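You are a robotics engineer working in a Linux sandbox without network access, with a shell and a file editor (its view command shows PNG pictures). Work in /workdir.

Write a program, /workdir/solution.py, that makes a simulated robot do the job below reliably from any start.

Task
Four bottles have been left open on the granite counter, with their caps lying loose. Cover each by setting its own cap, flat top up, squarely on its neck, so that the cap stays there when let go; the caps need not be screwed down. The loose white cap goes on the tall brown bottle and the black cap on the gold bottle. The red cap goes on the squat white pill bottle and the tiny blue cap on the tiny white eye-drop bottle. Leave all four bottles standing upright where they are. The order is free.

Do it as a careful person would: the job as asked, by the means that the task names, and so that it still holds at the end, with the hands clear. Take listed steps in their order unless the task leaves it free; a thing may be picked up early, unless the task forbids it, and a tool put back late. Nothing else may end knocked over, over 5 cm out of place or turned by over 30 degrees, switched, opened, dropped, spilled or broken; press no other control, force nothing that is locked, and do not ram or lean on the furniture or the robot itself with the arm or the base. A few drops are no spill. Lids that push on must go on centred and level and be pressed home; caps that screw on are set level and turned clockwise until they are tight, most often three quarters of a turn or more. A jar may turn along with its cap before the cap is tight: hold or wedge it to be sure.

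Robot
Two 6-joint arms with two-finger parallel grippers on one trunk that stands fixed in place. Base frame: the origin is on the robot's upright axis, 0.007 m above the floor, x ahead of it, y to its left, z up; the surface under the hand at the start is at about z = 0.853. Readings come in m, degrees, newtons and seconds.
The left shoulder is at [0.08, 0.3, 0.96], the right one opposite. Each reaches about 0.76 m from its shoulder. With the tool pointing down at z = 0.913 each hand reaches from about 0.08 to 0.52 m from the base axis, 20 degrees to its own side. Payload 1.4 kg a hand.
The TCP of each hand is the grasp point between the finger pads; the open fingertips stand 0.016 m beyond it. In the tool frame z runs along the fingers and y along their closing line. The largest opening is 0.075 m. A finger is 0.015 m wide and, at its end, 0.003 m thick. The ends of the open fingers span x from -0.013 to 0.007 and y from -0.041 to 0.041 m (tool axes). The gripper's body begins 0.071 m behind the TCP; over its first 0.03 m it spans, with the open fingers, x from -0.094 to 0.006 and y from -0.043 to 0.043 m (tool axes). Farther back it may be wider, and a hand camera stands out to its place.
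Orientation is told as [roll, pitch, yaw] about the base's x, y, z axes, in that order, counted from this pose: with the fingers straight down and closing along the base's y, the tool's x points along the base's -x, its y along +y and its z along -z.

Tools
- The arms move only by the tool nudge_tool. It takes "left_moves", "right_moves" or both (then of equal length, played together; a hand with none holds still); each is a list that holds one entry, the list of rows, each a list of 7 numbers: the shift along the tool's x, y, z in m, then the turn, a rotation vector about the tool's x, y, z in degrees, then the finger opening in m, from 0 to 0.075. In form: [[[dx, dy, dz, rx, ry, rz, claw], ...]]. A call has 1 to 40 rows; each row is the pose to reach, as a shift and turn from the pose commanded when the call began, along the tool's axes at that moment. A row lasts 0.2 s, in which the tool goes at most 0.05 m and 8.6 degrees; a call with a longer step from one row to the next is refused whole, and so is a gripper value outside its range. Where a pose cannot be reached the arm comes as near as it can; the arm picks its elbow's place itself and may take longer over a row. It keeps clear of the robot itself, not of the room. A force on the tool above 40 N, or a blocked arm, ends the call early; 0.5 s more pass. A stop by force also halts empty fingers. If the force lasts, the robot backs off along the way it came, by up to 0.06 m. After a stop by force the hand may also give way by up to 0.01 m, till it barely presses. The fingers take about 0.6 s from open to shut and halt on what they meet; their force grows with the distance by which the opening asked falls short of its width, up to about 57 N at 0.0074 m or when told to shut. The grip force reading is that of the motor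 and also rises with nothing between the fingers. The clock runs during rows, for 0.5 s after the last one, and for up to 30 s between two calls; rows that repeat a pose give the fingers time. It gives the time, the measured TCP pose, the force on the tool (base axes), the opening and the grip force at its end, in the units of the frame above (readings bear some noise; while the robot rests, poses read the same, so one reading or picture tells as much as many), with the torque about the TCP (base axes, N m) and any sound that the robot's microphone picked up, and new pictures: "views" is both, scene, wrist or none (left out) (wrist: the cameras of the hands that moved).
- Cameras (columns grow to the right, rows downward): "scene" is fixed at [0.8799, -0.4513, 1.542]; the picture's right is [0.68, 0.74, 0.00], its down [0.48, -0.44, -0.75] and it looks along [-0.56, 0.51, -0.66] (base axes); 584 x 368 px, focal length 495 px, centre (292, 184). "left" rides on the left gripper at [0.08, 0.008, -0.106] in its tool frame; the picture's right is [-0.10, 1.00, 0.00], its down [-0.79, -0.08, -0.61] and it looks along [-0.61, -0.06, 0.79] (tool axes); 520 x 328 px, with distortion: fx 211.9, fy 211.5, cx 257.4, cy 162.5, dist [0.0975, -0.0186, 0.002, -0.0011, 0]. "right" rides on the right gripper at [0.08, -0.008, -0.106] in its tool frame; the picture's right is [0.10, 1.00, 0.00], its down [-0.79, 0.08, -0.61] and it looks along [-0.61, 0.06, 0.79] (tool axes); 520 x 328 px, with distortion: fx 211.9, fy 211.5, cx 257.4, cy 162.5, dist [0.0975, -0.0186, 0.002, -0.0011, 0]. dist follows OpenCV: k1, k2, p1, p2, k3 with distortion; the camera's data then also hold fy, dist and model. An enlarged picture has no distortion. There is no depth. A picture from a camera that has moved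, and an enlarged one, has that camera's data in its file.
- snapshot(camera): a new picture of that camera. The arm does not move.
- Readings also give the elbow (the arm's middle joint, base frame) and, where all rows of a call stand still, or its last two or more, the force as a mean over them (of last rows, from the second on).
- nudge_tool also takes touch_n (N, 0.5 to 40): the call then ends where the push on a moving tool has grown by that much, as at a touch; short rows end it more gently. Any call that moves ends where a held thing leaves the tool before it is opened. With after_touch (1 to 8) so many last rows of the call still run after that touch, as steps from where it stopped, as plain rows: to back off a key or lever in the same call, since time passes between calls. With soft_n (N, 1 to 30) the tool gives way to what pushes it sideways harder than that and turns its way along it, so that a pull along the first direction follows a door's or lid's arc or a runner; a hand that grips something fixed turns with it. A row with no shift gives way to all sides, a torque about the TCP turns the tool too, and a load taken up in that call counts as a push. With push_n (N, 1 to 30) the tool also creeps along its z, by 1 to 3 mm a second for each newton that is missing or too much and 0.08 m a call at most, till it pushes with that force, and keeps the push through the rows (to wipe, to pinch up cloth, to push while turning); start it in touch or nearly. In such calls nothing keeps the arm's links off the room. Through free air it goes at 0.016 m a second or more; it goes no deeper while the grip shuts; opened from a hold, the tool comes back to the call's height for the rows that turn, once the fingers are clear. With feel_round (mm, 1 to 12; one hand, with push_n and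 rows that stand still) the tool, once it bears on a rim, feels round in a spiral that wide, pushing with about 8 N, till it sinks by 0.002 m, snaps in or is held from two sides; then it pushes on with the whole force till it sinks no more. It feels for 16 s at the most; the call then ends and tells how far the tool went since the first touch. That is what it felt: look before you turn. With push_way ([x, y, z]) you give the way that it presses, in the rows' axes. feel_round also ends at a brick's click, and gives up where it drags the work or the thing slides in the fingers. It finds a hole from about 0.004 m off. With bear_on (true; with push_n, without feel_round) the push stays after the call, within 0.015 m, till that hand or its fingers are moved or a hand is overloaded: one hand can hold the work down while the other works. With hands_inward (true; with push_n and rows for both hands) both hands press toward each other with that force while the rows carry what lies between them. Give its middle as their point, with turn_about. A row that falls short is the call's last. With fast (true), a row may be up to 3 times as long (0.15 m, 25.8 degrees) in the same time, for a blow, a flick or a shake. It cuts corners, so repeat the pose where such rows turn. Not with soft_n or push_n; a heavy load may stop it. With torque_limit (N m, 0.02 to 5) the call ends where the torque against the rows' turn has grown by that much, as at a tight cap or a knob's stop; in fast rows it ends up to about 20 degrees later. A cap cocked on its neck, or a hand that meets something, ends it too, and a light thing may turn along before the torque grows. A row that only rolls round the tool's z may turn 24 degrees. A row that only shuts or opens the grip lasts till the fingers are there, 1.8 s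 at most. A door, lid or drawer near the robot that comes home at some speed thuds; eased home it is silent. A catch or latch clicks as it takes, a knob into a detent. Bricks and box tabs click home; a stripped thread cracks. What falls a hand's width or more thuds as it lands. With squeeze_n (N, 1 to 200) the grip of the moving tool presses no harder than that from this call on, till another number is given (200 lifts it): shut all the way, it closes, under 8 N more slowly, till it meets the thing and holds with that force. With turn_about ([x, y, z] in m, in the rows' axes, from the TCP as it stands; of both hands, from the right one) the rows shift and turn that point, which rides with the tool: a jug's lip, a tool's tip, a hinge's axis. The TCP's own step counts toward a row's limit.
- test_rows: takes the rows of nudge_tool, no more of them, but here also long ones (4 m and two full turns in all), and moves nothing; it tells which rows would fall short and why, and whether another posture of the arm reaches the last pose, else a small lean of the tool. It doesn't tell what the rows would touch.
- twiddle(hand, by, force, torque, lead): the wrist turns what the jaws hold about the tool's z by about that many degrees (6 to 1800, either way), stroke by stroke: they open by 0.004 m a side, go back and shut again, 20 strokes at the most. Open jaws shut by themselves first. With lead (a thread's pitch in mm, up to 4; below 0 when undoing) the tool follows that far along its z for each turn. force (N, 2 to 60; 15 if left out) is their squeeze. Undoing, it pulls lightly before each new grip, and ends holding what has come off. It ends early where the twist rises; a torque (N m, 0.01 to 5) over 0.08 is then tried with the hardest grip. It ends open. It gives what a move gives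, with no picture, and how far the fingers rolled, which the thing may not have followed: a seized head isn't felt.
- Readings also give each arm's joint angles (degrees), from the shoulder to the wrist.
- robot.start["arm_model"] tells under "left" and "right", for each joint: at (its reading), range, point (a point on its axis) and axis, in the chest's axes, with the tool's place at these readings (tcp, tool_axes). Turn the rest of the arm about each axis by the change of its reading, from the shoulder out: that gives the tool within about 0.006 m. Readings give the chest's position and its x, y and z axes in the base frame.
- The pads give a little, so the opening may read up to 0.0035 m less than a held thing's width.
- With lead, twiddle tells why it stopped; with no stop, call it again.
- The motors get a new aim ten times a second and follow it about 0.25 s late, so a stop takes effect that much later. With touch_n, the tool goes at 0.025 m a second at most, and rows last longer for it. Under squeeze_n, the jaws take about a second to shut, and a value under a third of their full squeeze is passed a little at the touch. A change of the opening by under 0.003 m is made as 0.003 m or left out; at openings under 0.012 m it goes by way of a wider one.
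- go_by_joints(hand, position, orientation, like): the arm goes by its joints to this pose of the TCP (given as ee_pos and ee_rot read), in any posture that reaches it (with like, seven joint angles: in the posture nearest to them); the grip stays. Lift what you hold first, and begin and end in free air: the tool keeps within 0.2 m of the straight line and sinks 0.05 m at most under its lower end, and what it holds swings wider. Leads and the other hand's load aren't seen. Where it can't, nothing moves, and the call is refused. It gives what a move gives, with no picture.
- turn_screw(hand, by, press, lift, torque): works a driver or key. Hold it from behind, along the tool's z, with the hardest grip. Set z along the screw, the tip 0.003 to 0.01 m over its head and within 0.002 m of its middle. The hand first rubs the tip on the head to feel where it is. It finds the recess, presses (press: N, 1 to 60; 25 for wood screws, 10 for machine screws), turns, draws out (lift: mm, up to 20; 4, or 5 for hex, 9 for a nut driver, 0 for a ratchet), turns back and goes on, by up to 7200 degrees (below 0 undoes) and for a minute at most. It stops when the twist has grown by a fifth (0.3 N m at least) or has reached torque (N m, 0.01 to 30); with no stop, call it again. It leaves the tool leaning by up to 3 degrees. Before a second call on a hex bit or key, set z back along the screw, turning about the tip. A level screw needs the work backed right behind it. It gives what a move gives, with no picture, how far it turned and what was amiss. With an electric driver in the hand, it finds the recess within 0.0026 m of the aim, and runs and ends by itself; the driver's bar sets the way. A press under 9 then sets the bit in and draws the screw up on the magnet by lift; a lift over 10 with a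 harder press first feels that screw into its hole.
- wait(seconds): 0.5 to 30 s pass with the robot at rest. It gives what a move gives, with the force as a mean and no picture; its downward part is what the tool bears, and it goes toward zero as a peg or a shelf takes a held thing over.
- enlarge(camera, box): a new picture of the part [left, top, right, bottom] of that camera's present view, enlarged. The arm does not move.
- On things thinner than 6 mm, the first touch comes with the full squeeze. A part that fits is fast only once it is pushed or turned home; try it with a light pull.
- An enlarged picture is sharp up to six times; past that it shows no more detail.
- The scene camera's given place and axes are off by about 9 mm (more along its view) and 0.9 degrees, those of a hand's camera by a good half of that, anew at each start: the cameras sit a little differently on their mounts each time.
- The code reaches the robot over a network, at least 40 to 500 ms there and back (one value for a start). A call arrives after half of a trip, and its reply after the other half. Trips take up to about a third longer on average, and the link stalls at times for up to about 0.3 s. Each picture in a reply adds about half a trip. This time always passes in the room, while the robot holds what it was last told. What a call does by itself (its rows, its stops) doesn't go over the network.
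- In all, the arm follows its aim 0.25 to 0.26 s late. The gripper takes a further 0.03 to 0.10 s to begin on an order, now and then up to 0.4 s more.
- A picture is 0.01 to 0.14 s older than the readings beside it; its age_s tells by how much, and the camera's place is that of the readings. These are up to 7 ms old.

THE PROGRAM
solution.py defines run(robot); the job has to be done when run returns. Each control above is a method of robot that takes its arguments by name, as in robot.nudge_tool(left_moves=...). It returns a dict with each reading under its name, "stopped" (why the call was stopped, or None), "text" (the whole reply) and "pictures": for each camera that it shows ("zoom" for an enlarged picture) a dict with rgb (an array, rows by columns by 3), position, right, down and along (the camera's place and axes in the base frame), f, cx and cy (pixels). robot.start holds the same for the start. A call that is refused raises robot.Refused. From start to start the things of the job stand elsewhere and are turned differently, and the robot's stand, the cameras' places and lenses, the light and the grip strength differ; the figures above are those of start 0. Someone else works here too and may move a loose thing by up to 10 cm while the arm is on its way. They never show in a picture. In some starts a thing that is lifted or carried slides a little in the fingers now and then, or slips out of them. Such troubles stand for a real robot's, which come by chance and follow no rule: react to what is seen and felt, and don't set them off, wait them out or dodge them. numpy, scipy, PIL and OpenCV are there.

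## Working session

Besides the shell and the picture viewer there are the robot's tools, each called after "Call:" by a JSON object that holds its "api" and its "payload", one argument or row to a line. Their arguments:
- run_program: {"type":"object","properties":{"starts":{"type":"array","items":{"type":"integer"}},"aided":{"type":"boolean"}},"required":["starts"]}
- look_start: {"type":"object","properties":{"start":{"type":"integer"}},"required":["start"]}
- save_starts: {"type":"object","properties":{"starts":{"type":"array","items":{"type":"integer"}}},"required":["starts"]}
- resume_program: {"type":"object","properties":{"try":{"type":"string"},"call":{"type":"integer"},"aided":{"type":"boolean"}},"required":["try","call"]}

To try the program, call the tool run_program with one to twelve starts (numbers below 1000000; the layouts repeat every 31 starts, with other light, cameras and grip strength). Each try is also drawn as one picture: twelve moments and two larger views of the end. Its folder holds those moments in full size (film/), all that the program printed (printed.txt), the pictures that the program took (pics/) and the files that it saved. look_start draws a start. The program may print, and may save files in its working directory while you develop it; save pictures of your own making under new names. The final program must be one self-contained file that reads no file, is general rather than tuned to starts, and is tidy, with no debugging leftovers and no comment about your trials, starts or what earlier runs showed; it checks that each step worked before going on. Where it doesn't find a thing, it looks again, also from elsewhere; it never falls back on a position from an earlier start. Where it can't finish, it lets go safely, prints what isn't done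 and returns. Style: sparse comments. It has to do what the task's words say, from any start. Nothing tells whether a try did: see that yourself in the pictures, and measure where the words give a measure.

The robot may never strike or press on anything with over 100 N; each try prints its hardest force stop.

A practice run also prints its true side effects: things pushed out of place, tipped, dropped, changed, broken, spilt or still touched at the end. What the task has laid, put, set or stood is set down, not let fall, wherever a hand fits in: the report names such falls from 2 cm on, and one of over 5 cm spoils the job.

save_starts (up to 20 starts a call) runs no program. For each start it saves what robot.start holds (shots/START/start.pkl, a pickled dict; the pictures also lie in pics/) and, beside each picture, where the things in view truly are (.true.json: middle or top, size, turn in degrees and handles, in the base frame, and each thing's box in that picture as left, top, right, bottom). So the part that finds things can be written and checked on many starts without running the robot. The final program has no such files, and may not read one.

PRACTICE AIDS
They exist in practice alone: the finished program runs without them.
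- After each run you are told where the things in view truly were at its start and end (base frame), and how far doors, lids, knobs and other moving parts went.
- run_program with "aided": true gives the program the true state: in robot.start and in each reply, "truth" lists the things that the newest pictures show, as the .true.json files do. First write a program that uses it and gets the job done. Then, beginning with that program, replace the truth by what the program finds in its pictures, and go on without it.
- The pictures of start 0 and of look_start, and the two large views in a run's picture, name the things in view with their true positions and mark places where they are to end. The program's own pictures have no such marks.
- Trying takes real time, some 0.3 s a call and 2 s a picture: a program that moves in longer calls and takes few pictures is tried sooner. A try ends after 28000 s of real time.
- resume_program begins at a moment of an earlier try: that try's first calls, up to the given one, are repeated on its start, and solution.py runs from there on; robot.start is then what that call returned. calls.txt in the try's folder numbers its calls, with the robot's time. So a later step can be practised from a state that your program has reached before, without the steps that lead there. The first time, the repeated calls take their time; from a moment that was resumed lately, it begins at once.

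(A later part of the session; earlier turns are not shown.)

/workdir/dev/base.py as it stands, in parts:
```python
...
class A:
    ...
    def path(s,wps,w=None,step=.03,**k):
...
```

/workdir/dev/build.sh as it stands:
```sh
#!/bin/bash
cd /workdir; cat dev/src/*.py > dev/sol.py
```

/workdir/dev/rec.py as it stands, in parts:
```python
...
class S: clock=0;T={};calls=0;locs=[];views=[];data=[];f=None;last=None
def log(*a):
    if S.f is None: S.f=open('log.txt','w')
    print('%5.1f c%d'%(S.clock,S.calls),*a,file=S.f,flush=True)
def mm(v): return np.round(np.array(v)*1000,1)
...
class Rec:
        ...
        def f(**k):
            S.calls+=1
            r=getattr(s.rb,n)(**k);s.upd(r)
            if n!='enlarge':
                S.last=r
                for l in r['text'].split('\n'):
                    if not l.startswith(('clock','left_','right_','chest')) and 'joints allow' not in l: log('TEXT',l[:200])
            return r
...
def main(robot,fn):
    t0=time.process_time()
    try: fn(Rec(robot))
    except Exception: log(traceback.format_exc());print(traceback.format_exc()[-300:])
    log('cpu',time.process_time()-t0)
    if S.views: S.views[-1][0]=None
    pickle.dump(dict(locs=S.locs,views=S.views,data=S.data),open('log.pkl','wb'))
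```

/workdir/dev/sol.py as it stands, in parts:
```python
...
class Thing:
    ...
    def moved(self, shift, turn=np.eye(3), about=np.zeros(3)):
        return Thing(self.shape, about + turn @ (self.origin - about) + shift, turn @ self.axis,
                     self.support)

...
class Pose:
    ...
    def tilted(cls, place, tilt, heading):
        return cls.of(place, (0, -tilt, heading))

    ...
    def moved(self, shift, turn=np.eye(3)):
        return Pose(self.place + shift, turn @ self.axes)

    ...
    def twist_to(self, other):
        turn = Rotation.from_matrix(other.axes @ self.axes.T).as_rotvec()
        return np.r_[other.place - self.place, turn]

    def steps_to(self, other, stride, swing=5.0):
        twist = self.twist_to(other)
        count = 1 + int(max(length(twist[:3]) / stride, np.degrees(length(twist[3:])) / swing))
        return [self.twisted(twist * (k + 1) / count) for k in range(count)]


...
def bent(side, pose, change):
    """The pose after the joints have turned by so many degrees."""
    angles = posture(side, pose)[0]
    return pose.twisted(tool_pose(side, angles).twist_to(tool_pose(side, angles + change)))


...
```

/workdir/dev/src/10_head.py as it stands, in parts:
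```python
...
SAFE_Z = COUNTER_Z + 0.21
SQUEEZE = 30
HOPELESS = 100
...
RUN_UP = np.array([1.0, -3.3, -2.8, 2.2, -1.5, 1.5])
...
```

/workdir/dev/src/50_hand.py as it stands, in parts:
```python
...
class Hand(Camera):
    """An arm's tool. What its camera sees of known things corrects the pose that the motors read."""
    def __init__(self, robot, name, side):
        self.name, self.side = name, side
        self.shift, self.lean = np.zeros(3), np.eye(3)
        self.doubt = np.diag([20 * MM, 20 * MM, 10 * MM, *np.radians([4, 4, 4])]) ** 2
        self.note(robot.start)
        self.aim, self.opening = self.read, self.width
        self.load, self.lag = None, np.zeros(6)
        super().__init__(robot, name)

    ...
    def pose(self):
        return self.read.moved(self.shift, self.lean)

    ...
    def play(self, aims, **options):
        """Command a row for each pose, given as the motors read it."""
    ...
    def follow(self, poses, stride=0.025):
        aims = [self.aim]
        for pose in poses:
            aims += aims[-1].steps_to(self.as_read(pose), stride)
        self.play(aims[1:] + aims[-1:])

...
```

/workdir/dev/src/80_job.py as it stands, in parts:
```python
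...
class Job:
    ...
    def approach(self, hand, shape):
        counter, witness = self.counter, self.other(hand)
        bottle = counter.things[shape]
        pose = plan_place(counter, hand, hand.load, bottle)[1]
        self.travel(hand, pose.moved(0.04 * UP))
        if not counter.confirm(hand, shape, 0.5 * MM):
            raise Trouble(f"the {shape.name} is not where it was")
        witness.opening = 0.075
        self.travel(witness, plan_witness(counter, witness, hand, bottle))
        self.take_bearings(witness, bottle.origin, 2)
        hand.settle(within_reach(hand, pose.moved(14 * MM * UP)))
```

Call:
{"api": "run_program", "payload": {
  "starts": [0,1,3,8,9,19],
  "aided": true
}}

```text
start 0: the program ran to its end; ended at 292 s after 200 calls; force stops 0; side effects: pain relief/cap is still touched; picture: runs/010_start0/film.png
truly, at the start (base frame, m): eye drops cap middle [0.472, 0.205, 0.861], turned -5.0 degrees; eye drops middle [0.549, 0.191, 0.882], turned -177.0 degrees; pain relief cap middle [0.457, 0.046, 0.861], turned -5.0 degrees; pain relief middle [0.564, -0.089, 0.889], turned -41.0 degrees; fish oil cap middle [0.432, -0.113, 0.861], turned -5.0 degrees; fish oil middle [0.591, -0.211, 0.904], turned -37.0 degrees; peroxide cap middle [0.435, -0.294, 0.861], turned -5.0 degrees; peroxide middle [0.465, -0.194, 0.927], turned -108.0 degrees; third oak chest top drawer middle [0.611, -0.416, 0.744], slid to 0.0 (shut 0.0, open 0.42); calcium tablet middle [0.633, -0.511, 0.86], turned 75.0 degrees; night guard middle [0.717, 0.293, 0.858], turned 15.0 degrees; toothbrush middle [0.698, 0.153, 0.863], turned 83.0 degrees; first oak chest top drawer middle [0.687, 0.39, 0.744], slid to 0.0 (shut 0.0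, open 0.42); calcium tablet middle [0.631, -0.535, 0.86], turned -5.0 degrees; pill dish middle [0.644, -0.524, 0.858], turned -5.0 degrees; calcium tablet middle [0.657, -0.514, 0.86], turned 115.0 degrees
truly, at the end (base frame, m): eye drops cap middle [0.545, 0.19, 0.909], turned -5.0 degrees; eye drops middle [0.545, 0.19, 0.882], turned -177.0 degrees; pain relief cap middle [0.569, -0.088, 0.937], turned -38.0 degrees; pain relief middle [0.564, -0.089, 0.889], turned -41.0 degrees; fish oil cap middle [0.432, -0.113, 0.861], turned -5.0 degrees; fish oil middle [0.591, -0.211, 0.904], turned -37.0 degrees; peroxide cap middle [0.435, -0.294, 0.861], turned -5.0 degrees; peroxide middle [0.465, -0.194, 0.927], turned -108.0 degrees; ring dish middle [0.686, -0.076, 0.863], turned -5.0 degrees; gold ring middle [0.696, 0.023, 0.856], turned -5.0 degrees; watch band link middle [0.757, -0.141, 0.856], turned to -0.0 degrees (shut -30.0, open 30.0); watch band link middle [0.755, -0.15, 0.856], turned to 0.0 degrees (shut -30.0, open 30.0); watch band link middle [0.76, -0.132, 0.856], turned to 0.0 degrees (shut -30.0, open 30.0); watch band link middle [0.753, -0.158, 0.856], turned to 0.0 degrees (shut -30.0, open 30.0); watch band middle [0.762, -0.124, 0.856], turned 75.0 degrees; watch band link middle [0.75, -0.167, 0.856], turned to -0.0 degrees (shut -30.0, open 30.0)
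truly, parts that move: third oak chest top drawer slides from 0 (shut) to 420 (open) mm: 0 at the start, 0 to 0 on the way, 0 at the end; first oak chest top drawer slides from 0 (shut) to 420 (open) mm: 0 at the start, 0 to 0 on the way, 0 at the end; second oak cupboard drawer slides from 0 (shut) to 420 (open) mm: 0 at the start, 0 to 0 on the way, 0 at the end; toothbrush button slides from 0 (shut) to 3 (open) mm: -0 at the start, -0 to -0 on the way, -0 at the end; watch band link turns from -30 (shut) to 30 (open) degrees: -0 at the start, -0 to -0 on the way, -0 at the end; watch band link turns from -30 (shut) to 30 (open) degrees: 0 at the start, 0 to 0 on the way, 0 at the end; watch band link turns from -30 (shut) to 30 (open) degrees: -0 at the start, -0 to -0 on the way, -0 at the end; watch band link turns from -30 (shut) to 30 (open) degrees: 0 at the start, 0 to 0 on the way, 0 at the end
blue cap True 0; red cap False 2;

start 1: the program ran to its end; ended at 92 s after 99 calls; force stops 0; side effects: eye drops/cap is still touched; picture: runs/010_start1/film.png
truly, at the start (base frame, m): eye drops cap middle [0.532, 0.188, 0.876], turned -5.0 degrees; eye drops middle [0.586, 0.064, 0.897], turned -122.0 degrees; pain relief cap middle [0.519, 0.028, 0.876], turned -5.0 degrees; pain relief middle [0.682, 0.156, 0.904], turned 118.0 degrees; fish oil cap middle [0.496, -0.13, 0.876], turned -5.0 degrees; fish oil middle [0.585, -0.164, 0.919], turned -179.0 degrees; peroxide cap middle [0.501, -0.311, 0.876], turned -5.0 degrees; peroxide middle [0.665, -0.27, 0.942], turned -78.0 degrees; makeup brush middle [0.729, -0.35, 0.879], turned 80.0 degrees; third oak chest top drawer middle [0.679, -0.432, 0.759], slid to 0.0 (shut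 0.0, open 0.42); first oak chest top drawer middle [0.746, 0.375, 0.759], slid to 0.0 (shut 0.0, open 0.42); calcium tablet middle [0.7, -0.55, 0.875], turned -5.0 degrees; pill dish middle [0.713, -0.54, 0.873], turned -5.0 degrees; toothbrush middle [0.759, 0.139, 0.878], turned 83.0 degrees; ring dish middle [0.75, -0.091, 0.878], turned -5.0 degrees; calcium tablet middle [0.724, -0.552, 0.875], turned 35.0 degrees
truly, at the end (base frame, m): eye drops cap middle [0.581, 0.08, 0.942], turned -20.0 degrees; eye drops middle [0.586, 0.064, 0.897], turned -122.0 degrees; pain relief cap middle [0.519, 0.028, 0.876], turned -5.0 degrees; pain relief middle [0.682, 0.156, 0.904], turned 118.0 degrees; fish oil middle [0.585, -0.164, 0.919], turned -179.0 degrees; peroxide cap middle [0.501, -0.311, 0.876], turned -5.0 degrees; peroxide middle [0.665, -0.27, 0.942], turned -78.0 degrees; toothbrush middle [0.759, 0.139, 0.878], turned 83.0 degrees; gold ring middle [0.758, 0.009, 0.871], turned -5.0 degrees; ring dish middle [0.75, -0.091, 0.878], turned -5.0 degrees; second oak cupboard drawer middle [0.711, -0.028, 0.744], slid to 0.0 (shut 0.0, open 0.42); silver bangle middle [0.843, 0.062, 0.873], turned -5.0 degrees; night guard middle [0.777, 0.279, 0.873], turned 15.0 degrees; yellow sponge middle [0.852, 0.176, 0.883]; watch band link middle [0.838, -0.094, 0.871], turned to -0.0 degrees (shut -30.0, open 30.0); watch band link middle [0.836, -0.103, 0.871], turned to 0.0 degrees (shut -30.0, open 30.0)
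truly, parts that move: third oak chest top drawer slides from 0 (shut) to 420 (open) mm: 0 at the start, 0 to 0 on the way, 0 at the end; first oak chest top drawer slides from 0 (shut) to 420 (open) mm: 0 at the start, 0 to 0 on the way, 0 at the end; blue tuesday lid turns from 0 (shut) to 115 (open) degrees: -0 at the start, -0 to -0 on the way, -0 at the end; third oak chest third drawer slides from 0 (shut) to 420 (open) mm: 0 at the start, 0 to 0 on the way, 0 at the end; second oak cupboard drawer slides from 0 (shut) to 420 (open) mm: 0 at the start, 0 to 0 on the way, 0 at the end; sanitizer start button slides from 0 (shut) to 3 (open) mm: -0 at the start, -0 to -0 on the way, -0 at the end; first oak chest third drawer slides from 0 (shut) to 420 (open) mm: 0 at the start, 0 to 0 on the way, 0 at the end; watch band link turns from -30 (shut) to 30 (open) degrees: -0 at the start, -0 to -0 on the way, -0 at the end
cent call last):
  File "/workdir/dev/rec.py", line 74, in main
    try: fn(Rec(robot))
         ~~^^^^^^^^^^^^
  File "solution.py", line 11, in body
    c=job.gauge(hand,b,cams);d=c.origin-b.origin
                               ^^^^^^^^
AttributeError: 'NoneType' object has no attribute 'origin'

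start 3: the program ran to its end; ended at 0 s after 1 calls; force stops 0; side effects: none; picture: runs/010_start3/film.png
truly, at the start (base frame, m): eye drops cap middle [0.488, 0.259, 0.876], turned -2.0 degrees; eye drops middle [0.664, 0.201, 0.897], turned -112.0 degrees; pain relief cap middle [0.482, 0.099, 0.876], turned -2.0 degrees; pain relief middle [0.652, 0.11, 0.905], turned 1.0 degrees; fish oil cap middle [0.466, -0.061, 0.876], turned -2.0 degrees; fish oil middle [0.47, 0.005, 0.92], turned 160.0 degrees; peroxide cap middle [0.479, -0.241, 0.876], turned -2.0 degrees; peroxide middle [0.544, -0.115, 0.942], turned -116.0 degrees; toothbrush middle [0.717, 0.22, 0.878], turned 86.0 degrees; night guard middle [0.728, 0.361, 0.873], turned 18.0 degrees; first oak chest top drawer middle [0.693, 0.456, 0.76], slid to 0.0 (shut 0.0, open 0.42); third oak chest top drawer middle [0.663, -0.354, 0.76], slid to 0.0 (shut 0.0, open 0.42); gold ring middle [0.722, 0.09, 0.871], turned -2.0 degrees; second oak cupboard drawer middle [0.676, 0.051, 0.745], slid to 0.0 (shut 0.0, open 0.42); electric toothbrush middle [0.747, 0.509, 0.971], turned -92.0 degrees; yellow sponge middle [0.808, 0.262, 0.884]
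truly, at the end (base frame, m): eye drops cap middle [0.488, 0.259, 0.876], turned -2.0 degrees; eye drops middle [0.664, 0.201, 0.897], turned -112.0 degrees; pain relief cap middle [0.482, 0.099, 0.876], turned -2.0 degrees; pain relief middle [0.652, 0.11, 0.905], turned 1.0 degrees; fish oil cap middle [0.466, -0.061, 0.876], turned -2.0 degrees; fish oil middle [0.47, 0.005, 0.92], turned 160.0 degrees; peroxide cap middle [0.479, -0.241, 0.876], turned -2.0 degrees; peroxide middle [0.544, -0.115, 0.942], turned -116.0 degrees; toothbrush middle [0.717, 0.22, 0.878], turned 86.0 degrees; night guard middle [0.728, 0.361, 0.873], turned 18.0 degrees; first oak chest top drawer middle [0.693, 0.456, 0.76], slid to 0.0 (shut 0.0, open 0.42); third oak chest top drawer middle [0.663, -0.354, 0.76], slid to 0.0 (shut 0.0, open 0.42); gold ring middle [0.722, 0.09, 0.871], turned -2.0 degrees; second oak cupboard drawer middle [0.676, 0.051, 0.745], slid to 0.0 (shut 0.0, open 0.42); electric toothbrush middle [0.747, 0.509, 0.971], turned -92.0 degrees; yellow sponge middle [0.808, 0.262, 0.884]
truly, parts that move: first oak chest top drawer slides from 0 (shut) to 420 (open) mm: 0 at the start, 0 to 0 on the way, 0 at the end; third oak chest top drawer slides from 0 (shut) to 420 (open) mm: 0 at the start, 0 to 0 on the way, 0 at the end; second oak cupboard drawer slides from 0 (shut) to 420 (open) mm: 0 at the start, 0 to 0 on the way, 0 at the end
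rec.py", line 27, in f
    r=getattr(s.rb,n)(**k);s.upd(r)
           ~~~~~~~~~~~~^^
Refused: 0.0751 is not a number from 0 to 0.075

start 8: the program ran to its end; ended at 378 s after 273 calls; force stops 0; side effects: none; picture: runs/010_start8/film.png
truly, at the start (base frame, m): eye drops cap middle [0.498, 0.178, 0.86], turned -4.0 degrees; eye drops middle [0.669, 0.048, 0.881], turned 114.0 degrees; pain relief cap middle [0.486, 0.018, 0.86], turned -4.0 degrees; pain relief middle [0.513, 0.084, 0.889], turned 53.0 degrees; fish oil cap middle [0.464, -0.141, 0.86], turned -4.0 degrees; fish oil middle [0.584, -0.118, 0.904], turned 131.0 degrees; peroxide cap middle [0.471, -0.322, 0.86], turned -4.0 degrees; peroxide middle [0.584, -0.303, 0.926], turned -164.0 degrees; makeup brush middle [0.699, -0.359, 0.863], turned 81.0 degrees; third oak chest top drawer middle [0.65, -0.441, 0.744], slid to 0.0 (shut 0.0, open 0.42); night guard middle [0.741, 0.271, 0.857], turned 16.0 degrees; first oak chest top drawer middle [0.71, 0.367, 0.744], slid to 0.0 (shut 0.0, open 0.42); calcium tablet middle [0.674, -0.535, 0.859], turned 76.0 degrees; toothbrush middle [0.725, 0.131, 0.862], turned 84.0 degrees; calcium tablet middle [0.672, -0.559, 0.859], turned -4.0 degrees; pill dish middle [0.685, -0.548, 0.857], turned -4.0 degrees
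truly, at the end (base frame, m): eye drops cap middle [0.664, 0.049, 0.909], turned -31.0 degrees; eye drops middle [0.664, 0.049, 0.881], turned 113.0 degrees; pain relief cap middle [0.513, 0.084, 0.924], turned -17.0 degrees; pain relief middle [0.513, 0.084, 0.889], turned 53.0 degrees; fish oil cap middle [0.583, -0.118, 0.954], turned -9.0 degrees; fish oil middle [0.583, -0.118, 0.904], turned 131.0 degrees; peroxide cap middle [0.584, -0.303, 0.999], turned -1.0 degrees; peroxide middle [0.584, -0.303, 0.927], turned -164.0 degrees
truly, parts that move: third oak chest top drawer slides from 0 (shut) to 420 (open) mm: 0 at the start, 0 to 0 on the way, 0 at the end; first oak chest top drawer slides from 0 (shut) to 420 (open) mm: 0 at the start, 0 to 0 on the way, 0 at the end; blue sunday lid turns from 0 (shut) to 115 (open) degrees: -0 at the start, -0 to -0 on the way, -0 at the end; second oak cupboard drawer slides from 0 (shut) to 420 (open) mm: 0 at the start, 0 to 0 on the way, 0 at the end; watch band link turns from -30 (shut) to 30 (open) degrees: -0 at the start, -0 to -0 on the way, -0 at the end; watch band link turns from -30 (shut) to 30 (open) degrees: 0 at the start, 0 to 0 on the way, 0 at the end; watch band link turns from -30 (shut) to 30 (open) degrees: -0 at the start, -0 to -0 on the way, -0 at the end; watch band link turns from -30 (shut) to 30 (open) degrees: 0 at the start, 0 to 0 on the way, 0 at the end
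blue cap True 0; red cap True 0; black cap True 0; white cap True 0;

start 9: the program ran to its end; ended at 207 s after 144 calls; force stops 0; side effects: eye drops/cap is still touched; picture: runs/010_start9/film.png
truly, at the start (base frame, m): eye drops cap middle [0.492, 0.26, 0.858], turned 3.0 degrees; eye drops middle [0.526, 0.159, 0.879], turned -148.0 degrees; pain relief cap middle [0.5, 0.1, 0.858], turned 3.0 degrees; pain relief middle [0.646, 0.111, 0.887], turned 135.0 degrees; fish oil cap middle [0.498, -0.06, 0.858], turned 3.0 degrees; fish oil middle [0.647, 0.028, 0.902], turned 52.0 degrees; peroxide cap middle [0.528, -0.239, 0.858], turned 3.0 degrees; peroxide middle [0.666, -0.091, 0.925], turned -21.0 degrees; toothbrush middle [0.723, 0.242, 0.86], turned 91.0 degrees; night guard middle [0.722, 0.383, 0.855], turned 23.0 degrees; third oak chest top drawer middle [0.72, -0.334, 0.742], slid to 0.0 (shut 0.0, open 0.42); first oak chest top drawer middle [0.678, 0.475, 0.742], slid to 0.0 (shut 0.0, open 0.42); gold ring middle [0.74, 0.113, 0.853], turned 3.0 degrees; electric toothbrush middle [0.728, 0.533, 0.953], turned -87.0 degrees; second oak cupboard drawer middle [0.698, 0.07, 0.727], slid to 0.0 (shut 0.0, open 0.42); yellow sponge middle [0.81, 0.292, 0.866]
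truly, at the end (base frame, m): eye drops cap middle [0.525, 0.158, 0.922], turned -11.0 degrees; eye drops middle [0.526, 0.159, 0.879], turned -148.0 degrees; pain relief cap middle [0.5, 0.1, 0.858], turned 3.0 degrees; pain relief middle [0.646, 0.111, 0.887], turned 135.0 degrees; fish oil cap middle [0.498, -0.06, 0.858], turned 3.0 degrees; fish oil middle [0.647, 0.028, 0.902], turned 52.0 degrees; peroxide cap middle [0.528, -0.239, 0.858], turned 3.0 degrees; peroxide middle [0.666, -0.091, 0.925], turned -21.0 degrees; toothbrush middle [0.723, 0.242, 0.86], turned 91.0 degrees; gold ring middle [0.74, 0.113, 0.853], turned 3.0 degrees; ring dish middle [0.745, 0.013, 0.86], turned 3.0 degrees; second oak cupboard drawer middle [0.698, 0.07, 0.727], slid to 0.0 (shut 0.0, open 0.42); silver bangle middle [0.816, 0.177, 0.855], turned 3.0 degrees; night guard middle [0.722, 0.383, 0.855], turned 23.0 degrees; yellow sponge middle [0.81, 0.292, 0.866]; watch band link middle [0.832, 0.022, 0.853], turned to -0.0 degrees (shut -30.0, open 30.0)
truly, parts that move: third oak chest top drawer slides from 0 (shut) to 420 (open) mm: 0 at the start, 0 to 0 on the way, 0 at the end; first oak chest top drawer slides from 0 (shut) to 420 (open) mm: 0 at the start, 0 to 0 on the way, 0 at the end; second oak cupboard drawer slides from 0 (shut) to 420 (open) mm: 0 at the start, 0 to 0 on the way, 0 at the end; third oak chest third drawer slides from 0 (shut) to 420 (open) mm: 0 at the start, 0 to 0 on the way, 0 at the end; watch band link turns from -30 (shut) to 30 (open) degrees: -0 at the start, -0 to -0 on the way, -0 at the end
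blue cap False 2;

start 19: the program ran to its end; ended at 58 s after 56 calls; force stops 0; side effects: eye drops/cap is still touched; picture: runs/010_start19/film.png
truly, at the start (base frame, m): eye drops cap middle [0.538, 0.205, 0.87], turned -4.0 degrees; eye drops middle [0.722, 0.11, 0.891], turned 172.0 degrees; pain relief cap middle [0.527, 0.046, 0.87], turned -4.0 degrees; pain relief middle [0.586, 0.112, 0.899], turned -104.0 degrees; fish oil cap middle [0.506, -0.113, 0.87], turned -4.0 degrees; fish oil middle [0.652, -0.124, 0.914], turned -72.0 degrees; peroxide cap middle [0.514, -0.294, 0.87], turned -4.0 degrees; peroxide middle [0.475, -0.209, 0.936], turned 91.0 degrees; first oak chest top drawer middle [0.748, 0.396, 0.754], slid to 0.0 (shut 0.0, open 0.42); toothbrush middle [0.765, 0.16, 0.872], turned 84.0 degrees; third oak chest top drawer middle [0.694, -0.412, 0.754], slid to 0.0 (shut 0.0, open 0.42); makeup brush middle [0.742, -0.33, 0.873], turned 81.0 degrees
truly, at the end (base frame, m): eye drops cap middle [0.731, 0.111, 0.976], turned -22.0 degrees; eye drops middle [0.722, 0.11, 0.891], turned 172.0 degrees; pain relief cap middle [0.527, 0.046, 0.87], turned -4.0 degrees; pain relief middle [0.586, 0.112, 0.899], turned -104.0 degrees; fish oil cap middle [0.506, -0.113, 0.87], turned -4.0 degrees; fish oil middle [0.652, -0.124, 0.914], turned -72.0 degrees; peroxide cap middle [0.514, -0.294, 0.87], turned -4.0 degrees; peroxide middle [0.475, -0.209, 0.936], turned 91.0 degrees; toothbrush middle [0.765, 0.16, 0.872], turned 84.0 degrees; gold ring middle [0.766, 0.03, 0.865], turned -4.0 degrees; silver bangle middle [0.85, 0.084, 0.867], turned -4.0 degrees; yellow sponge middle [0.858, 0.199,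 0.878]; ring dish middle [0.76, -0.07, 0.872], turned -4.0 degrees; night guard middle [0.781, 0.3, 0.867], turned 16.0 degrees; sanitizer start button middle [0.943, 0.178, 0.926], slid to -0.0 (shut 0.0, open 0.003); watch band link middle [0.848, -0.072, 0.865], turned to -0.0 degrees (shut -30.0, open 30.0)
truly, parts that move: first oak chest top drawer slides from 0 (shut) to 420 (open) mm: 0 at the start, 0 to 0 on the way, 0 at the end; third oak chest top drawer slides from 0 (shut) to 420 (open) mm: 0 at the start, 0 to 0 on the way, 0 at the end; second oak cupboard drawer slides from 0 (shut) to 420 (open) mm: 0 at the start, 0 to 0 on the way, 0 at the end; sanitizer start button slides from 0 (shut) to 3 (open) mm: -0 at the start, -0 to -0 on the way, -0 at the end; watch band link turns from -30 (shut) to 30 (open) degrees: -0 at the start, -0 to -0 on the way, -0 at the end
 line 7, in body
    job.pick(hand,cap,tilt);job.approach(hand,bot);b=C.things[bot]
                            ~~~~~~~~~~~~^^^^^^^^^^
  File "/workdir/dev/sol.py", line 1102, in approach
    raise Trouble(f"the {shape.name} is not where it was")
sol.Trouble: the eye-drop bottle is not where it was
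```

```bash
cd /workdir; wc -l dev/src/*; for s in 0 9; do echo == $s; grep -E "GAUGE|TRUTH|TEXT|PLAN|settle|dip" runs/010_start$s/log.txt | sed -E 's/\| .* true/ true/' | cut -c7-170 | tr -s ' ' | head -42; done
```

```text
   50 dev/src/10_head.py
  138 dev/src/20_shapes.py
  122 dev/src/30_vision.py
  102 dev/src/35_search.py
   68 dev/src/37_marks.py
  131 dev/src/40_arm.py
  167 dev/src/50_hand.py
  104 dev/src/60_world.py
  118 dev/src/70_plan.py
  108 dev/src/80_job.py
 1108 total
== 0
c37 PLAN blue cap 0.0 left 26
c48 settle left [486.6 184. 895.6] [ 0. -26. -15.2] lee 44.2 err [1.5 1. 5.7] jl [-16 65 29 -27 -1 -12] w41.8
c50 settle left [486.6 184. 879.6] [ 0. -26. -15.2] lee 47.9 err [ 0.2 -0.7 -0. ] jl [-18 68 22 -18 32 -29] w41.8
c52 settle left [486.6 184. 877.6] [ 0. -26. -15.2] lee 48.2 err [ 0.4 -0.1 0.6] jl [-11 73 27 -17 8 -15] w41.8
c60 settle left [561.3 170.8 947.3] [ 0.1 -25.7 -14.5] lee 19.6 err [-1.6 1.3 0.2] jl [-27 79 -1 -1 34 -32] w19.2
c63 GAUGE [-3.5 4.1 15.4] [0.6 0.3] true [-4. 4. 15.] 0 0
c64 settle left [563.4 170.2 935.5] [ 0.3 -26.1 -14.6] lee 21.4 err [ 0. -1.3 1.5] jl [-11 94 3 -4 28 -32] w19.2
c67 GAUGE [ 0.4 -1.1 4.5] [-0.4 0.2] true [ 0. -1. 4.] 1 0
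c68 settle left [563. 170.4 935.8] [ 0.5 -25.8 -14.8] lee 20.8 err [ 0.1 0.5 -2.5] jl [-16 49 30 -26 23 -14] w19.2
c71 GAUGE [-0.3 0.4 2.2] [ 0.4 -0.4] true [-1. 0. 2.] 1 0
c72 settle left [563.4 170.3 935.4] [ 0.2 -26.2 -14.4] lee 21.0 err [0.5 0.2 2.3] jl [-23 70 41 -29 34 -14] w19.2
c75 GAUGE [0.7 0.2 6.7] [-0.7 0.3] true [0. 0. 7.] 1 0
c76 settle left [563.4 170.2 935.3] [ 0.3 -25.8 -14.4] lee 20.4 err [-1.3 0.2 -0.4] jl [-21 95 -5 -17 36 -33] w19.2
c79 GAUGE [-1.2 0. 3.5] [0.2 0.1] true [-2. 0. 3.] 0 0
c80 settle left [563.2 170.3 935.5] [ 0.6 -26. -14.8] lee 20.6 err [ 0.2 -0.6 -1.8] jl [-12 75 -13 0 25 -19] w19.2
c83 GAUGE [ 0.1 -0.6 2.1] [-0.1 0.8] true [-1. -1. 2.] 1 0
c84 dip 5.1 moved [-0.4 0. -4.2] dq [ -2 57 -13 16 5 -11]
c87 GAUGE [-0.7 -0.3 -2.3] [ 0.9 -0.5] true [ 0. -1. -2.] 1 0
c88 dip 6.7 moved [-0.2 0.3 -5.3] dq [ 3 52 22 -25 -2 3]
c91 GAUGE [-0.7 -0.2 -7.4] [ 1.1 -0.7] true [-1. -1. -7.] 1 0
c92 TRUTH moved eye drops [-3. -1. 0.] 0
c95 PLAN red cap 0.3 right 34
c106 settle right [470.9 24.1 895.1] [ -0. -34. 38.3] lee 23.6 err [-1. 2.2 5.6] jl [-28 68 -7 2 11 -18] w51.2
c108 settle right [470.9 24.1 879.1] [ -0. -34. 38.3] lee 25.4 err [ 2. -1.7 1.4] jl [ -1 86 -11 6 21 -27] w51.2
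c110 settle right [470.9 24.1 877.1] [ -0. -34. 38.3] lee 25.7 err [0.5 1.3 0.9] jl [ -6 76 25 -7 17 -35] w51.2
c120 settle right [ 575.5 -105. 962.9] [ 0.4 -33.3 6.4] lee 7.3 err [-2.4 -1.1 -0.9] jl [-16 113 -65 33 24 -23] w27.9
c123 GAUGE [-4.8 -0.9 13.6] [0.7 0.5] true [-4. -1. 13.5] 1 0
c124 settle right [ 577.4 -104.7 951.7] [ 0.3 -34.1 6.8] lee 9.4 err [ 1. 0.3 -0.6] jl [-19 68 0 3 42 -35] w27.9
c127 GAUGE [0.5 0.1 3.9] [-1.6 0.2] true [1. 0. 4.5] 1 0
c128 settle right [ 578. -104.6 951.8] [ 0.6 -32.5 6.6] lee 7.0 err [ 0.4 -0.8 -1.9] jl [ -8 56 -17 21 32 -16] w27.9
c131 GAUGE [ 2.4 -0.6 -0.1] [0.5 0.2] true [ 3. -1. 0.5] 1 0
c132 settle right [ 576.4 -104.9 952.8] [ 0.7 -32.9 6.7] lee 7.8 err [-1.5 0.5 1.2] jl [-26 101 -71 35 59 -25] w27.9
c135 GAUGE [-2.5 0.1 5.7] [1.3 0.3] true [-2. 0. 6.5] 0 0
c136 settle right [ 577.3 -104.6 952.4] [ 0.7 -34.3 6.8] lee 9.6 err [-0.1 0.5 0.4] jl [-21 71 -1 -22 26 -31] w27.9
c139 GAUGE [-1.5 0.5 6.5] [-0.3 -0.5] true [-1. 0. 6.5] 1 0
c140 settle right [ 578.6 -104.5 950.9] [ 0.5 -33.7 7. ] lee 8.6 err [ 0.8 -0.2 1.6] jl [-16 75 22 -25 26 -21] w27.9
c143 GAUGE [ 1.5 -0.2 4.9] [-0.9 0.3] true [2. 0. 5.5] 1 0
c144 dip 7.9 moved [ 0.5 0.1 -5. ] dq [ 0 44 27 -39 -4 3]
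c147 GAUGE [ 1.7 0.1 -0.1] [ 0. -0.2] true [2. 0. 0.5] 0 0
c148 settle right [ 579.6 -104.6 953.6] [ 0.4 -33.8 7. ] lee 7.8 err [-0.1 0.1 -1.5] jl [-23 91 -44 28 51 -44] w27.9
c151 GAUGE [2.3 0.1 3.1] [-0.4 -0.2] true [3. 0. 3.5] 0 0
c152 settle right [ 577.2 -104.6 952.2] [ 0.2 -33.3 6.8] lee 7.9 err [-0. -0.4 2.2] jl [-12 138 -85 55 20 -18] w27.9
== 9
c36 PLAN blue cap 0.0 left 26
c47 settle left [488. 248.9 895.6] [ -0. -26. -6.8] lee 44.6 err [1.7 1.3 6.3] jl [-36 79 10 3 54 -47] w41.8
c49 settle left [488. 248.9 879.6] [ -0. -26. -6.8] lee 48.8 err [ 0.5 0.3 -0.6] jl [-40 74 3 17 56 -52] w41.8
c51 settle left [488. 248.9 877.6] [ -0. -26. -6.8] lee 49.4 err [-0.3 -0.2 0.8] jl [-34 85 6 0 40 -19] w41.8
c60 settle left [521.1 150.2 946.8] [ 0.2 -25.9 -18.1] lee 25.5 err [-1.7 0.1 -0.1] jl [-29 100 -35 21 44 -36] w19.2
c63 GAUGE [-3.2 0.6 15.2] [-0.4 0.8] true [-4. 1. 16.] 1 0
c64 settle left [522.7 149.6 935.9] [ 0.7 -25.1 -18.5] lee 25.9 err [ 0.4 -0.6 0.1] jl [-12 82 -5 1 0 3] w19.2
c67 GAUGE [ 0.6 -0.2 4.4] [-0.8 -0.4] true [0. 0. 5.] 1 0
c68 settle left [522.8 149.6 935.6] [ 0.3 -24.3 -18. ] lee 24.8 err [0.9 0.5 0.4] jl [-30 72 18 -6 41 -41] w19.2
c71 GAUGE [0.7 0.3 4.1] [0.5 0.2] true [0. 0. 5.] 1 0
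c72 settle left [522.7 149.6 935.9] [ 0.5 -24.7 -18.5] lee 25.4 err [-0. -0.4 1.4] jl [-28 84 28 -15 38 -14] w19.2
c75 GAUGE [ 0.4 -0.5 5.4] [-0.2 0.6] true [0. 0. 6.] 0 0
c76 settle left [522.4 149.7 935.8] [ 1. -24.4 -18.5] lee 25.1 err [-1.3 -0.1 -2.3] jl [-17 91 -31 17 31 -46] w19.2
c79 GAUGE [-1.7 0.3 1.4] [-0.1 -0.5] true [-2. 0. 2.] 1 0
c80 settle left [522.9 149.5 936. ] [ 0.6 -24.5 -18.7] lee 24.7 err [-0.5 0.1 0.1] jl [-17 113 -68 43 28 -14] w19.2
c83 GAUGE [-0.5 0. 4.5] [0.3 0.6] true [-1. 0. 5.] 1 0
c84 dip 7.5 moved [ 0.2 0.1 -4.7] dq [ -2 70 -19 8 13 -1]
c87 GAUGE [-0.6 0. -0.2] [ 0.2 -0. ] true [0. 0. 0.] 1 0
c88 settle left [522.6 149.5 937.5] [ 0.7 -24.1 -18.4] lee 23.9 err [ 0.5 0. -0.9] jl [-13 72 -16 4 14 -29] w19.2
c91 GAUGE [0.1 0.3 4.8] [ 0.6 -0.8] true [0. 0. 5.] 2 0
c92 settle left [522.8 149.6 935.7] [ 0.3 -24.6 -18.4] lee 24.9 err [-0.5 0.2 -1.1] jl [-24 57 -10 -14 47 -43] w19.2
c95 GAUGE [-0.8 -0.1 2.3] [1. 0.4] true [-1. 0. 3.] 1 0
c96 settle left [522.6 149.6 935.9] [ 0.8 -25.3 -18.8] lee 25.7 err [1.1 0.4 2.4] jl [-26 92 -27 23 25 -29] w19.2
c99 GAUGE [1.4 0.3 6.6] [-1.5 0. ] true [1. 0. 7.] 1 0
c100 settle left [522.7 149.7 935.6] [ 0.5 -24.3 -18.4] lee 24.4 err [-0.2 -0.8 -0.1] jl [-13 88 -21 18 12 -14] w19.2
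c103 GAUGE [-0.3 -0.6 4. ] [0.7 0.5] true [ 0. -1. 5.] 1 0
c104 settle left [522.8 149.4 935.7] [ 1.3 -24.7 -18.7] lee 25.0 err [0.6 0.5 2.1] jl [-22 86 29 -24 16 -17] w19.2
c107 GAUGE [0.8 0.6 5.1] [ 0.6 -2.1] true [1. 0. 6.] 2 0
c108 settle left [522.7 149.9 936.9] [ -0.7 -26. -17.7] lee 26.7 err [ 0.3 -0.4 -1.9] jl [-26 67 16 0 42 -34] w19.2
c111 GAUGE [-0.5 -1. 1.9] [0.6 1.6] true [ 0. -1. 3.] 1 0
c112 dip 4.9 moved [-0.2 0. -2.5] dq [ -8 19 22 -21 19 2]
c115 GAUGE [-0.4 -0.9 -0.2] [0.6 1. ] true [ 0. -1. 1.] 1 0
c116 settle left [522.7 148.8 938.7] [ -0.6 -25.9 -18. ] lee 26.1 err [-0.8 0.5 0. ] jl [-23 89 -16 12 30 -49] w19.2
c119 GAUGE [-1.3 -0.3 5.6] [1.1 1.2] true [-1. 0. 6.] 1 0
c120 settle left [522.6 149.4 936.8] [ 1.2 -26.5 -18.9] lee 27.3 err [ 0.2 -0.4 0.2] jl [-22 80 1 1 29 -18] w19.2
c123 GAUGE [ 0.6 -0. 3.9] [-1.1 -1. ] true [0. 0. 5.] 1 0
c124 settle left [522.7 149.7 937.1] [ -0.5 -25.7 -18. ] lee 26.2 err [ 0.3 -0. 0.8] jl [-20 82 13 -5 31 -58] w19.2
c127 GAUGE [ 0.1 -0.2 5. ] [0.9 0.4] true [0. 0. 6.] 1 0
c128 settle left [522.6 149.7 936.9] [ 0.4 -26.4 -18.8] lee 27.4 err [-2.1 -0.2 -3. ] jl [-15 88 -53 17 31 -15] w19.2
c131 GAUGE [-2.2 -0.1 0.8] [0.7 0. ] true [-2. 0. 2.] 1 0
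c132 settle left [522.6 149.6 937.1] [ 0.5 -26.8 -18.5] lee 27.8 err [1.8 0.5 1.8] jl [-26 86 -22 24 35 -37] w19.2
c135 GAUGE [2. 0.5 5.7] [-0.9 -0.4] true [2. 0. 7.] 1 0
```

```bash
cd /workdir/dev; sed -i 's/self.aim, self.opening = self.read, self.width/self.aim, self.opening = self.read, WIDE_OPEN/' src/50_hand.py; sed -i 's/^SQUEEZE = 30/WIDE_OPEN = 0.075\nSQUEEZE = 30/' src/10_head.py; sed -i 's/witness.opening = 0.075/witness.opening = WIDE_OPEN/' src/80_job.py; ./build.sh
cat > ../solution.py <<'E'
import sys; sys.path.insert(0,'/workdir/dev')
from rec import *
def body(robot):
    h=Hand(robot,'left',1)
    G=Pose.tilted((.55,.3,1.0),38,0)
    h.follow([h.pose.moved((-.02,0,.11)),G])
    def rep(tag,n,f):
        log('--',tag)
        for i in range(n):
            f(i);t=G.twist_to(h.read);a=G.twist_to(h.aim)
            log(mm(a[:3]),mm(t[:3]),np.degrees(t[3:]),np.array(S.last['left_joint angles'])[[0,1,3,4,5,6]])
    def arr(shares,g=G):
        d=[bent(1,g,RUN_UP*s) for s in shares];h.play(h.aim.steps_to(d[0],.015)+d)
    rep('same',7,lambda i:arr(np.linspace(1,0,9)**1.5))
    rep('still',6,lambda i:h.play([h.aim]))
    rep('big last',7,lambda i:arr(np.linspace(1,0,7)))
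    rep('big last + hold',7,lambda i:arr([*np.linspace(1,0,7),0,0,0,0]))
    rep('x',14,lambda i:arr(np.linspace(1,0,7),G.moved((i*.0003,0,0))))
    rep('xsteps',24,lambda i:h.play([h.aim.moved((-.0003,0,0))]))
def run(robot): main(robot,body)
E
```

```text
(no output)
```

Call:
{"api": "run_program", "payload": {
  "starts": [0],
  "aided": true
}}

```text
start 0: the program ran to its end; ended at 148 s after 66 calls; force stops 0; side effects: none; picture: runs/011_start0/film.png
truly, at the start (base frame, m): eye drops cap middle [0.472, 0.205, 0.861], turned -5.0 degrees; eye drops middle [0.549, 0.191, 0.882], turned -177.0 degrees; pain relief cap middle [0.457, 0.046, 0.861], turned -5.0 degrees; pain relief middle [0.564, -0.089, 0.889], turned -41.0 degrees; fish oil cap middle [0.432, -0.113, 0.861], turned -5.0 degrees; fish oil middle [0.591, -0.211, 0.904], turned -37.0 degrees; peroxide cap middle [0.435, -0.294, 0.861], turned -5.0 degrees; peroxide middle [0.465, -0.194, 0.927], turned -108.0 degrees; third oak chest top drawer middle [0.611, -0.416, 0.744], slid to 0.0 (shut 0.0, open 0.42); calcium tablet middle [0.633, -0.511, 0.86], turned 75.0 degrees; night guard middle [0.717, 0.293, 0.858], turned 15.0 degrees; toothbrush middle [0.698, 0.153, 0.863], turned 83.0 degrees; first oak chest top drawer middle [0.687, 0.39, 0.744], slid to 0.0 (shut 0.0, open 0.42); calcium tablet middle [0.631, -0.535, 0.86], turned -5.0 degrees; pill dish middle [0.644, -0.524, 0.858], turned -5.0 degrees; calcium tablet middle [0.657, -0.514, 0.86], turned 115.0 degrees
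truly, at the end (base frame, m): eye drops cap middle [0.472, 0.205, 0.861], turned -5.0 degrees; eye drops middle [0.549, 0.191, 0.882], turned -177.0 degrees; pain relief cap middle [0.457, 0.046, 0.861], turned -5.0 degrees; pain relief middle [0.564, -0.089, 0.889], turned -41.0 degrees; fish oil cap middle [0.432, -0.113, 0.861], turned -5.0 degrees; fish oil middle [0.591, -0.211, 0.904], turned -37.0 degrees; peroxide cap middle [0.435, -0.294, 0.861], turned -5.0 degrees; peroxide middle [0.465, -0.194, 0.927], turned -108.0 degrees; night guard middle [0.717, 0.293, 0.858], turned 15.0 degrees; toothbrush middle [0.698, 0.153, 0.863], turned 83.0 degrees; electric toothbrush middle [0.745, 0.44, 0.956], turned -95.0 degrees; third oak chest top drawer middle [0.611, -0.416, 0.744], slid to 0.0 (shut 0.0, open 0.42); soaking cup middle [0.807, 0.354, 0.89], turned -5.0 degrees; yellow sponge middle [0.791, 0.19, 0.868]; first oak chest top drawer middle [0.687, 0.39, 0.744], slid to 0.0 (shut 0.0, open 0.42); calcium tablet middle [0.633, -0.511, 0.86], turned 75.0 degrees
truly, parts that move: third oak chest top drawer slides from 0 (shut) to 420 (open) mm: 0 at the start, 0 to 0 on the way, 0 at the end; first oak chest top drawer slides from 0 (shut) to 420 (open) mm: 0 at the start, 0 to 0 on the way, 0 at the end
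```

```bash
cd /workdir; cut -c7- runs/011_start0/log.txt | tr -s ' '
```

```text
c1 follow left [997] [ 550. 300. 1000.] [ 0. -38. 0.] err [-2.1 0.9 4.4] w75.0
c1 -- same
c2 [0. 0. 0.] [-1.8 1.5 5. ] [-0.1 -0.6 -0.3] [-0.3 22.6 77.5 41.4 89.6 -0.4]
c3 [0. 0. 0.] [-2.1 1.8 6.9] [-0.2 -0.8 -0. ] [-0.3 22.3 77.4 41.4 89.7 -0.1]
c4 [0. 0. 0.] [-0.4 0.5 6.7] [ 0.1 -0.7 -0.1] [-0.1 22.7 76.9 41.7 89.9 -0.2]
c5 [0. 0. 0.] [-0.2 1.4 5.2] [-0.2 -0.5 -0.1] [-0.3 23. 76.7 41.8 89.7 -0.2]
c6 [0. 0. 0.] [-0.2 0.5 6.9] [-0. -0.7 -0.1] [-0.1 22.8 76.7 41.8 89.9 -0.2]
c7 [0. 0. 0.] [-0.1 1.3 7.1] [-0. -0.6 -0.1] [-0.2 22.9 76.6 41.9 89.8 -0.2]
c8 [0. 0. 0.] [-0.6 0.8 6.9] [ 0.2 -0.8 -0.1] [-0.1 22.6 77.1 41.5 90. -0.2]
c8 -- still
c9 [0. 0. 0.] [-0.6 0.8 6.9] [ 0.2 -0.8 -0.1] [-0.1 22.6 77.1 41.5 90. -0.2]
c10 [0. 0. 0.] [-0.6 0.8 6.9] [ 0.2 -0.8 -0.1] [-0.1 22.6 77.1 41.5 90. -0.2]
c11 [0. 0. 0.] [-0.6 0.8 6.9] [ 0.2 -0.8 -0.1] [-0.1 22.6 77.1 41.5 90. -0.2]
c12 [0. 0. 0.] [-0.6 0.8 6.9] [ 0.2 -0.8 -0.1] [-0.1 22.6 77.1 41.5 90. -0.2]
c13 [0. 0. 0.] [-0.6 0.8 6.9] [ 0.2 -0.8 -0.1] [-0.1 22.6 77.1 41.5 90. -0.2]
c14 [0. 0. 0.] [-0.6 0.8 6.9] [ 0.2 -0.8 -0.1] [-0.1 22.6 77.1 41.5 90. -0.2]
c14 -- big last
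c15 [0. 0. 0.] [-1.5 0.5 5.7] [-0.1 -0.6 -0.2] [-0.2 22.6 77.3 41.5 89.7 -0.2]
c16 [0. 0. 0.] [-0.3 1.7 3.7] [ 0.1 -0.4 -0.2] [-0.2 23. 77. 41.6 89.8 -0.4]
c17 [0. 0. 0.] [-0.5 2.1 4.2] [-0.2 -0.4 -0.1] [-0.3 23. 77. 41.7 89.6 -0.3]
c18 [0. 0. 0.] [-0.6 1.2 6.5] [ 0.1 -0.7 -0.1] [-0.2 22.7 76.9 41.7 89.8 -0.3]
c19 [0. 0. 0.] [-0.6 0.7 4.1] [ 0.1 -0.4 -0.1] [-0.1 23. 77. 41.6 89.9 -0.3]
c20 [0. 0. 0.] [-0.4 1.6 6.6] [-0.1 -0.8 -0.2] [-0.3 22.7 77. 41.5 89.7 -0.3]
c21 [0. 0. 0.] [-0.5 0.8 4.9] [-0.1 -0.5 0. ] [-0.2 22.8 77. 41.6 89.8 -0.1]
c21 -- big last + hold
c22 [0. 0. 0.] [-0.3 1.4 7. ] [-0. -0.6 -0.3] [-0.3 22.9 76.5 42. 89.6 -0.5]
c23 [0. 0. 0.] [-0.6 1.6 6.5] [-0.2 -0.6 -0.1] [-0.3 22.8 76.7 41.9 89.7 -0.2]
c24 [0. 0. 0.] [-2.2 1.9 6.9] [-0.2 -0.7 -0.2] [-0.4 22.4 77.4 41.6 89.5 -0.4]
c25 [0. 0. 0.] [-0.5 0.5 4.6] [ 0.1 -0.5 -0.1] [-0.1 22.9 77.1 41.5 89.9 -0.2]
c26 [0. 0. 0.] [-2. 0.9 3.6] [-0. -0.3 -0.1] [-0.1 22.6 77.5 41.5 89.9 -0.2]
c27 [0. 0. 0.] [0.2 1.4 6.3] [ 0.1 -0.7 -0.1] [-0.2 22.8 76.8 41.6 89.8 -0.3]
c28 [0. 0. 0.] [-1.1 0.6 3.8] [ 0.2 -0.3 -0.2] [-0.1 22.9 77.2 41.6 89.9 -0.3]
c28 -- x
c29 [0. 0. 0.] [0.1 2.3 6.1] [ 0. -0.6 0. ] [-0.3 22.9 76.7 41.8 89.8 -0.2]
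c30 [0.3 0. 0. ] [0.1 1.4 5.9] [ 0.2 -0.5 -0.3] [-0.2 23. 76.7 41.8 89.8 -0.5]
c31 [0.6 0. 0. ] [-0.2 1.8 6.4] [ 0.1 -0.7 -0. ] [-0.3 22.8 76.8 41.7 89.8 -0.3]
c32 [0.9 0. 0. ] [0.3 0.8 4.8] [ 0.1 -0.6 -0.1] [-0.1 23. 77. 41.5 89.9 -0.3]
c33 [1.2 0. 0. ] [0.3 0.8 4.7] [-0. -0.5 -0.2] [-0.1 23. 76.8 41.7 89.8 -0.3]
c34 [1.5 0. 0. ] [0.7 1.1 6.1] [-0.1 -0.8 -0.2] [-0.2 22.9 76.8 41.5 89.7 -0.2]
c35 [1.8 0. 0. ] [1. 0.4 4.2] [ 0.2 -0.5 0. ] [ 0. 23.3 76.6 41.7 90.1 -0.1]
c36 [2.1 0. 0. ] [0.6 2.1 6.1] [-0. -0.7 -0.2] [-0.3 23. 76.6 41.8 89.7 -0.4]
c37 [2.4 0. 0. ] [1.9 1.3 4.9] [ 0.2 -0.4 -0.2] [-0.2 23.5 76.1 42. 89.9 -0.3]
c38 [2.7 0. 0. ] [2.1 1.5 6.1] [ 0.2 -0.8 -0.2] [-0.2 23.2 76.4 41.6 89.9 -0.4]
c39 [3. 0. 0.] [1.7 1.2 5.7] [ 0.1 -0.7 -0. ] [-0.2 23.3 76.3 41.7 89.9 -0.2]
c40 [3.3 0. 0. ] [2.1 0.8 4.9] [ 0. -0.5 0. ] [-0.1 23.5 76. 41.9 90. -0.1]
c41 [3.6 0. 0. ] [2. 1.9 7.1] [-0.2 -0.7 -0.2] [-0.4 23.4 75.9 42.1 89.5 -0.3]
c42 [3.9 0. 0. ] [2.3 0.8 6.1] [ 0.1 -0.6 -0.2] [-0.1 23.5 76. 41.9 89.8 -0.3]
c42 -- xsteps
c43 [3.6 0. 0. ] [2.3 0.7 6.1] [ 0.1 -0.6 -0.2] [-0.1 23.5 76. 41.9 89.8 -0.3]
c44 [3.3 0. 0. ] [2.1 1. 5.3] [ 0.1 -0.5 -0.1] [-0.2 23.5 76.1 41.9 89.8 -0.3]
c45 [3. 0. 0.] [2.1 0.8 5.3] [ 0.1 -0.5 -0.2] [-0.1 23.5 76.1 41.9 89.8 -0.3]
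c46 [2.7 0. 0. ] [2.1 0.8 5.3] [ 0.1 -0.5 -0.2] [-0.1 23.5 76.1 41.9 89.8 -0.3]
c47 [2.4 0. 0. ] [2.1 0.8 5.3] [ 0.1 -0.5 -0.2] [-0.1 23.5 76.1 41.9 89.8 -0.3]
c48 [2.1 0. 0. ] [2.1 0.8 5.3] [ 0.1 -0.5 -0.2] [-0.1 23.5 76.1 41.9 89.8 -0.3]
c49 [1.8 0. 0. ] [0.8 0.9 1.9] [ 0.1 -0.2 -0.2] [-0.1 23.4 76.7 41.6 89.8 -0.3]
c50 [1.5 0. 0. ] [0.8 0.6 2. ] [ 0.1 -0.2 -0.1] [-0.1 23.4 76.7 41.6 89.9 -0.3]
c51 [1.2 0. 0. ] [0.8 0.6 2. ] [ 0.1 -0.2 -0.1] [-0.1 23.4 76.7 41.6 89.8 -0.3]
c52 [0.9 0. 0. ] [ 0. 0.6 -0.7] [ 0.1 0.1 -0.1] [-0.1 23.4 77.3 41.4 89.8 -0.3]
c53 [0.6 0. 0. ] [ 0. 0.6 -0.7] [ 0.1 0.1 -0.1] [-0.1 23.4 77.3 41.4 89.8 -0.3]
c54 [0.3 0. 0. ] [ 0. 0.4 -0.7] [ 0.1 0.1 -0.1] [-0.1 23.4 77.3 41.4 89.9 -0.3]
c55 [0. 0. 0.] [-0.1 0.5 -0.8] [ 0.1 0.1 -0.1] [-0.1 23.4 77.3 41.4 89.8 -0.3]
c56 [-0.3 0. 0. ] [-0.1 0.5 -0.8] [ 0.1 0.1 -0.1] [-0.1 23.4 77.3 41.4 89.8 -0.3]
c57 [-0.6 0. 0. ] [-0.1 0.5 -0.8] [ 0.1 0.1 -0.1] [-0.1 23.4 77.3 41.4 89.8 -0.3]
c58 [-0.9 0. 0. ] [-1.1 0.3 -2.2] [ 0.1 0.3 -0.1] [-0.1 23.4 77.6 41.4 89.9 -0.2]
c59 [-1.2 0. 0. ] [-1.1 0.3 -2.2] [ 0.1 0.3 -0.1] [-0.1 23.4 77.6 41.4 89.9 -0.2]
c60 [-1.5 0. 0. ] [-1.1 0.4 -2.2] [ 0.1 0.3 -0.1] [-0.1 23.4 77.6 41.4 89.9 -0.3]
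c61 [-1.8 0. 0. ] [-1.1 0.4 -2.2] [ 0.1 0.3 -0.1] [-0.1 23.4 77.6 41.4 89.9 -0.3]
c62 [-2.1 0. 0. ] [-2.4 0.4 -4.9] [ 0.1 0.6 -0.1] [-0.1 23.3 78.1 41.2 89.9 -0.2]
c63 [-2.4 0. 0. ] [-2.4 0.6 -5.1] [ 0.1 0.6 -0.1] [-0.1 23.4 78.1 41.2 89.9 -0.3]
c64 [-2.7 0. 0. ] [-2.4 0.6 -5.1] [ 0.1 0.6 -0.1] [-0.1 23.4 78.1 41.2 89.9 -0.3]
c65 [-3. 0. 0.] [-2.4 0.6 -5.1] [ 0.1 0.6 -0.1] [-0.1 23.4 78.1 41.2 89.9 -0.3]
c66 [-3.3 0. 0. ] [-2.4 0.4 -5.1] [ 0.1 0.6 -0.1] [-0.1 23.3 78.1 41.2 89.9 -0.2]
c66 cpu 0.28334923900000003
```

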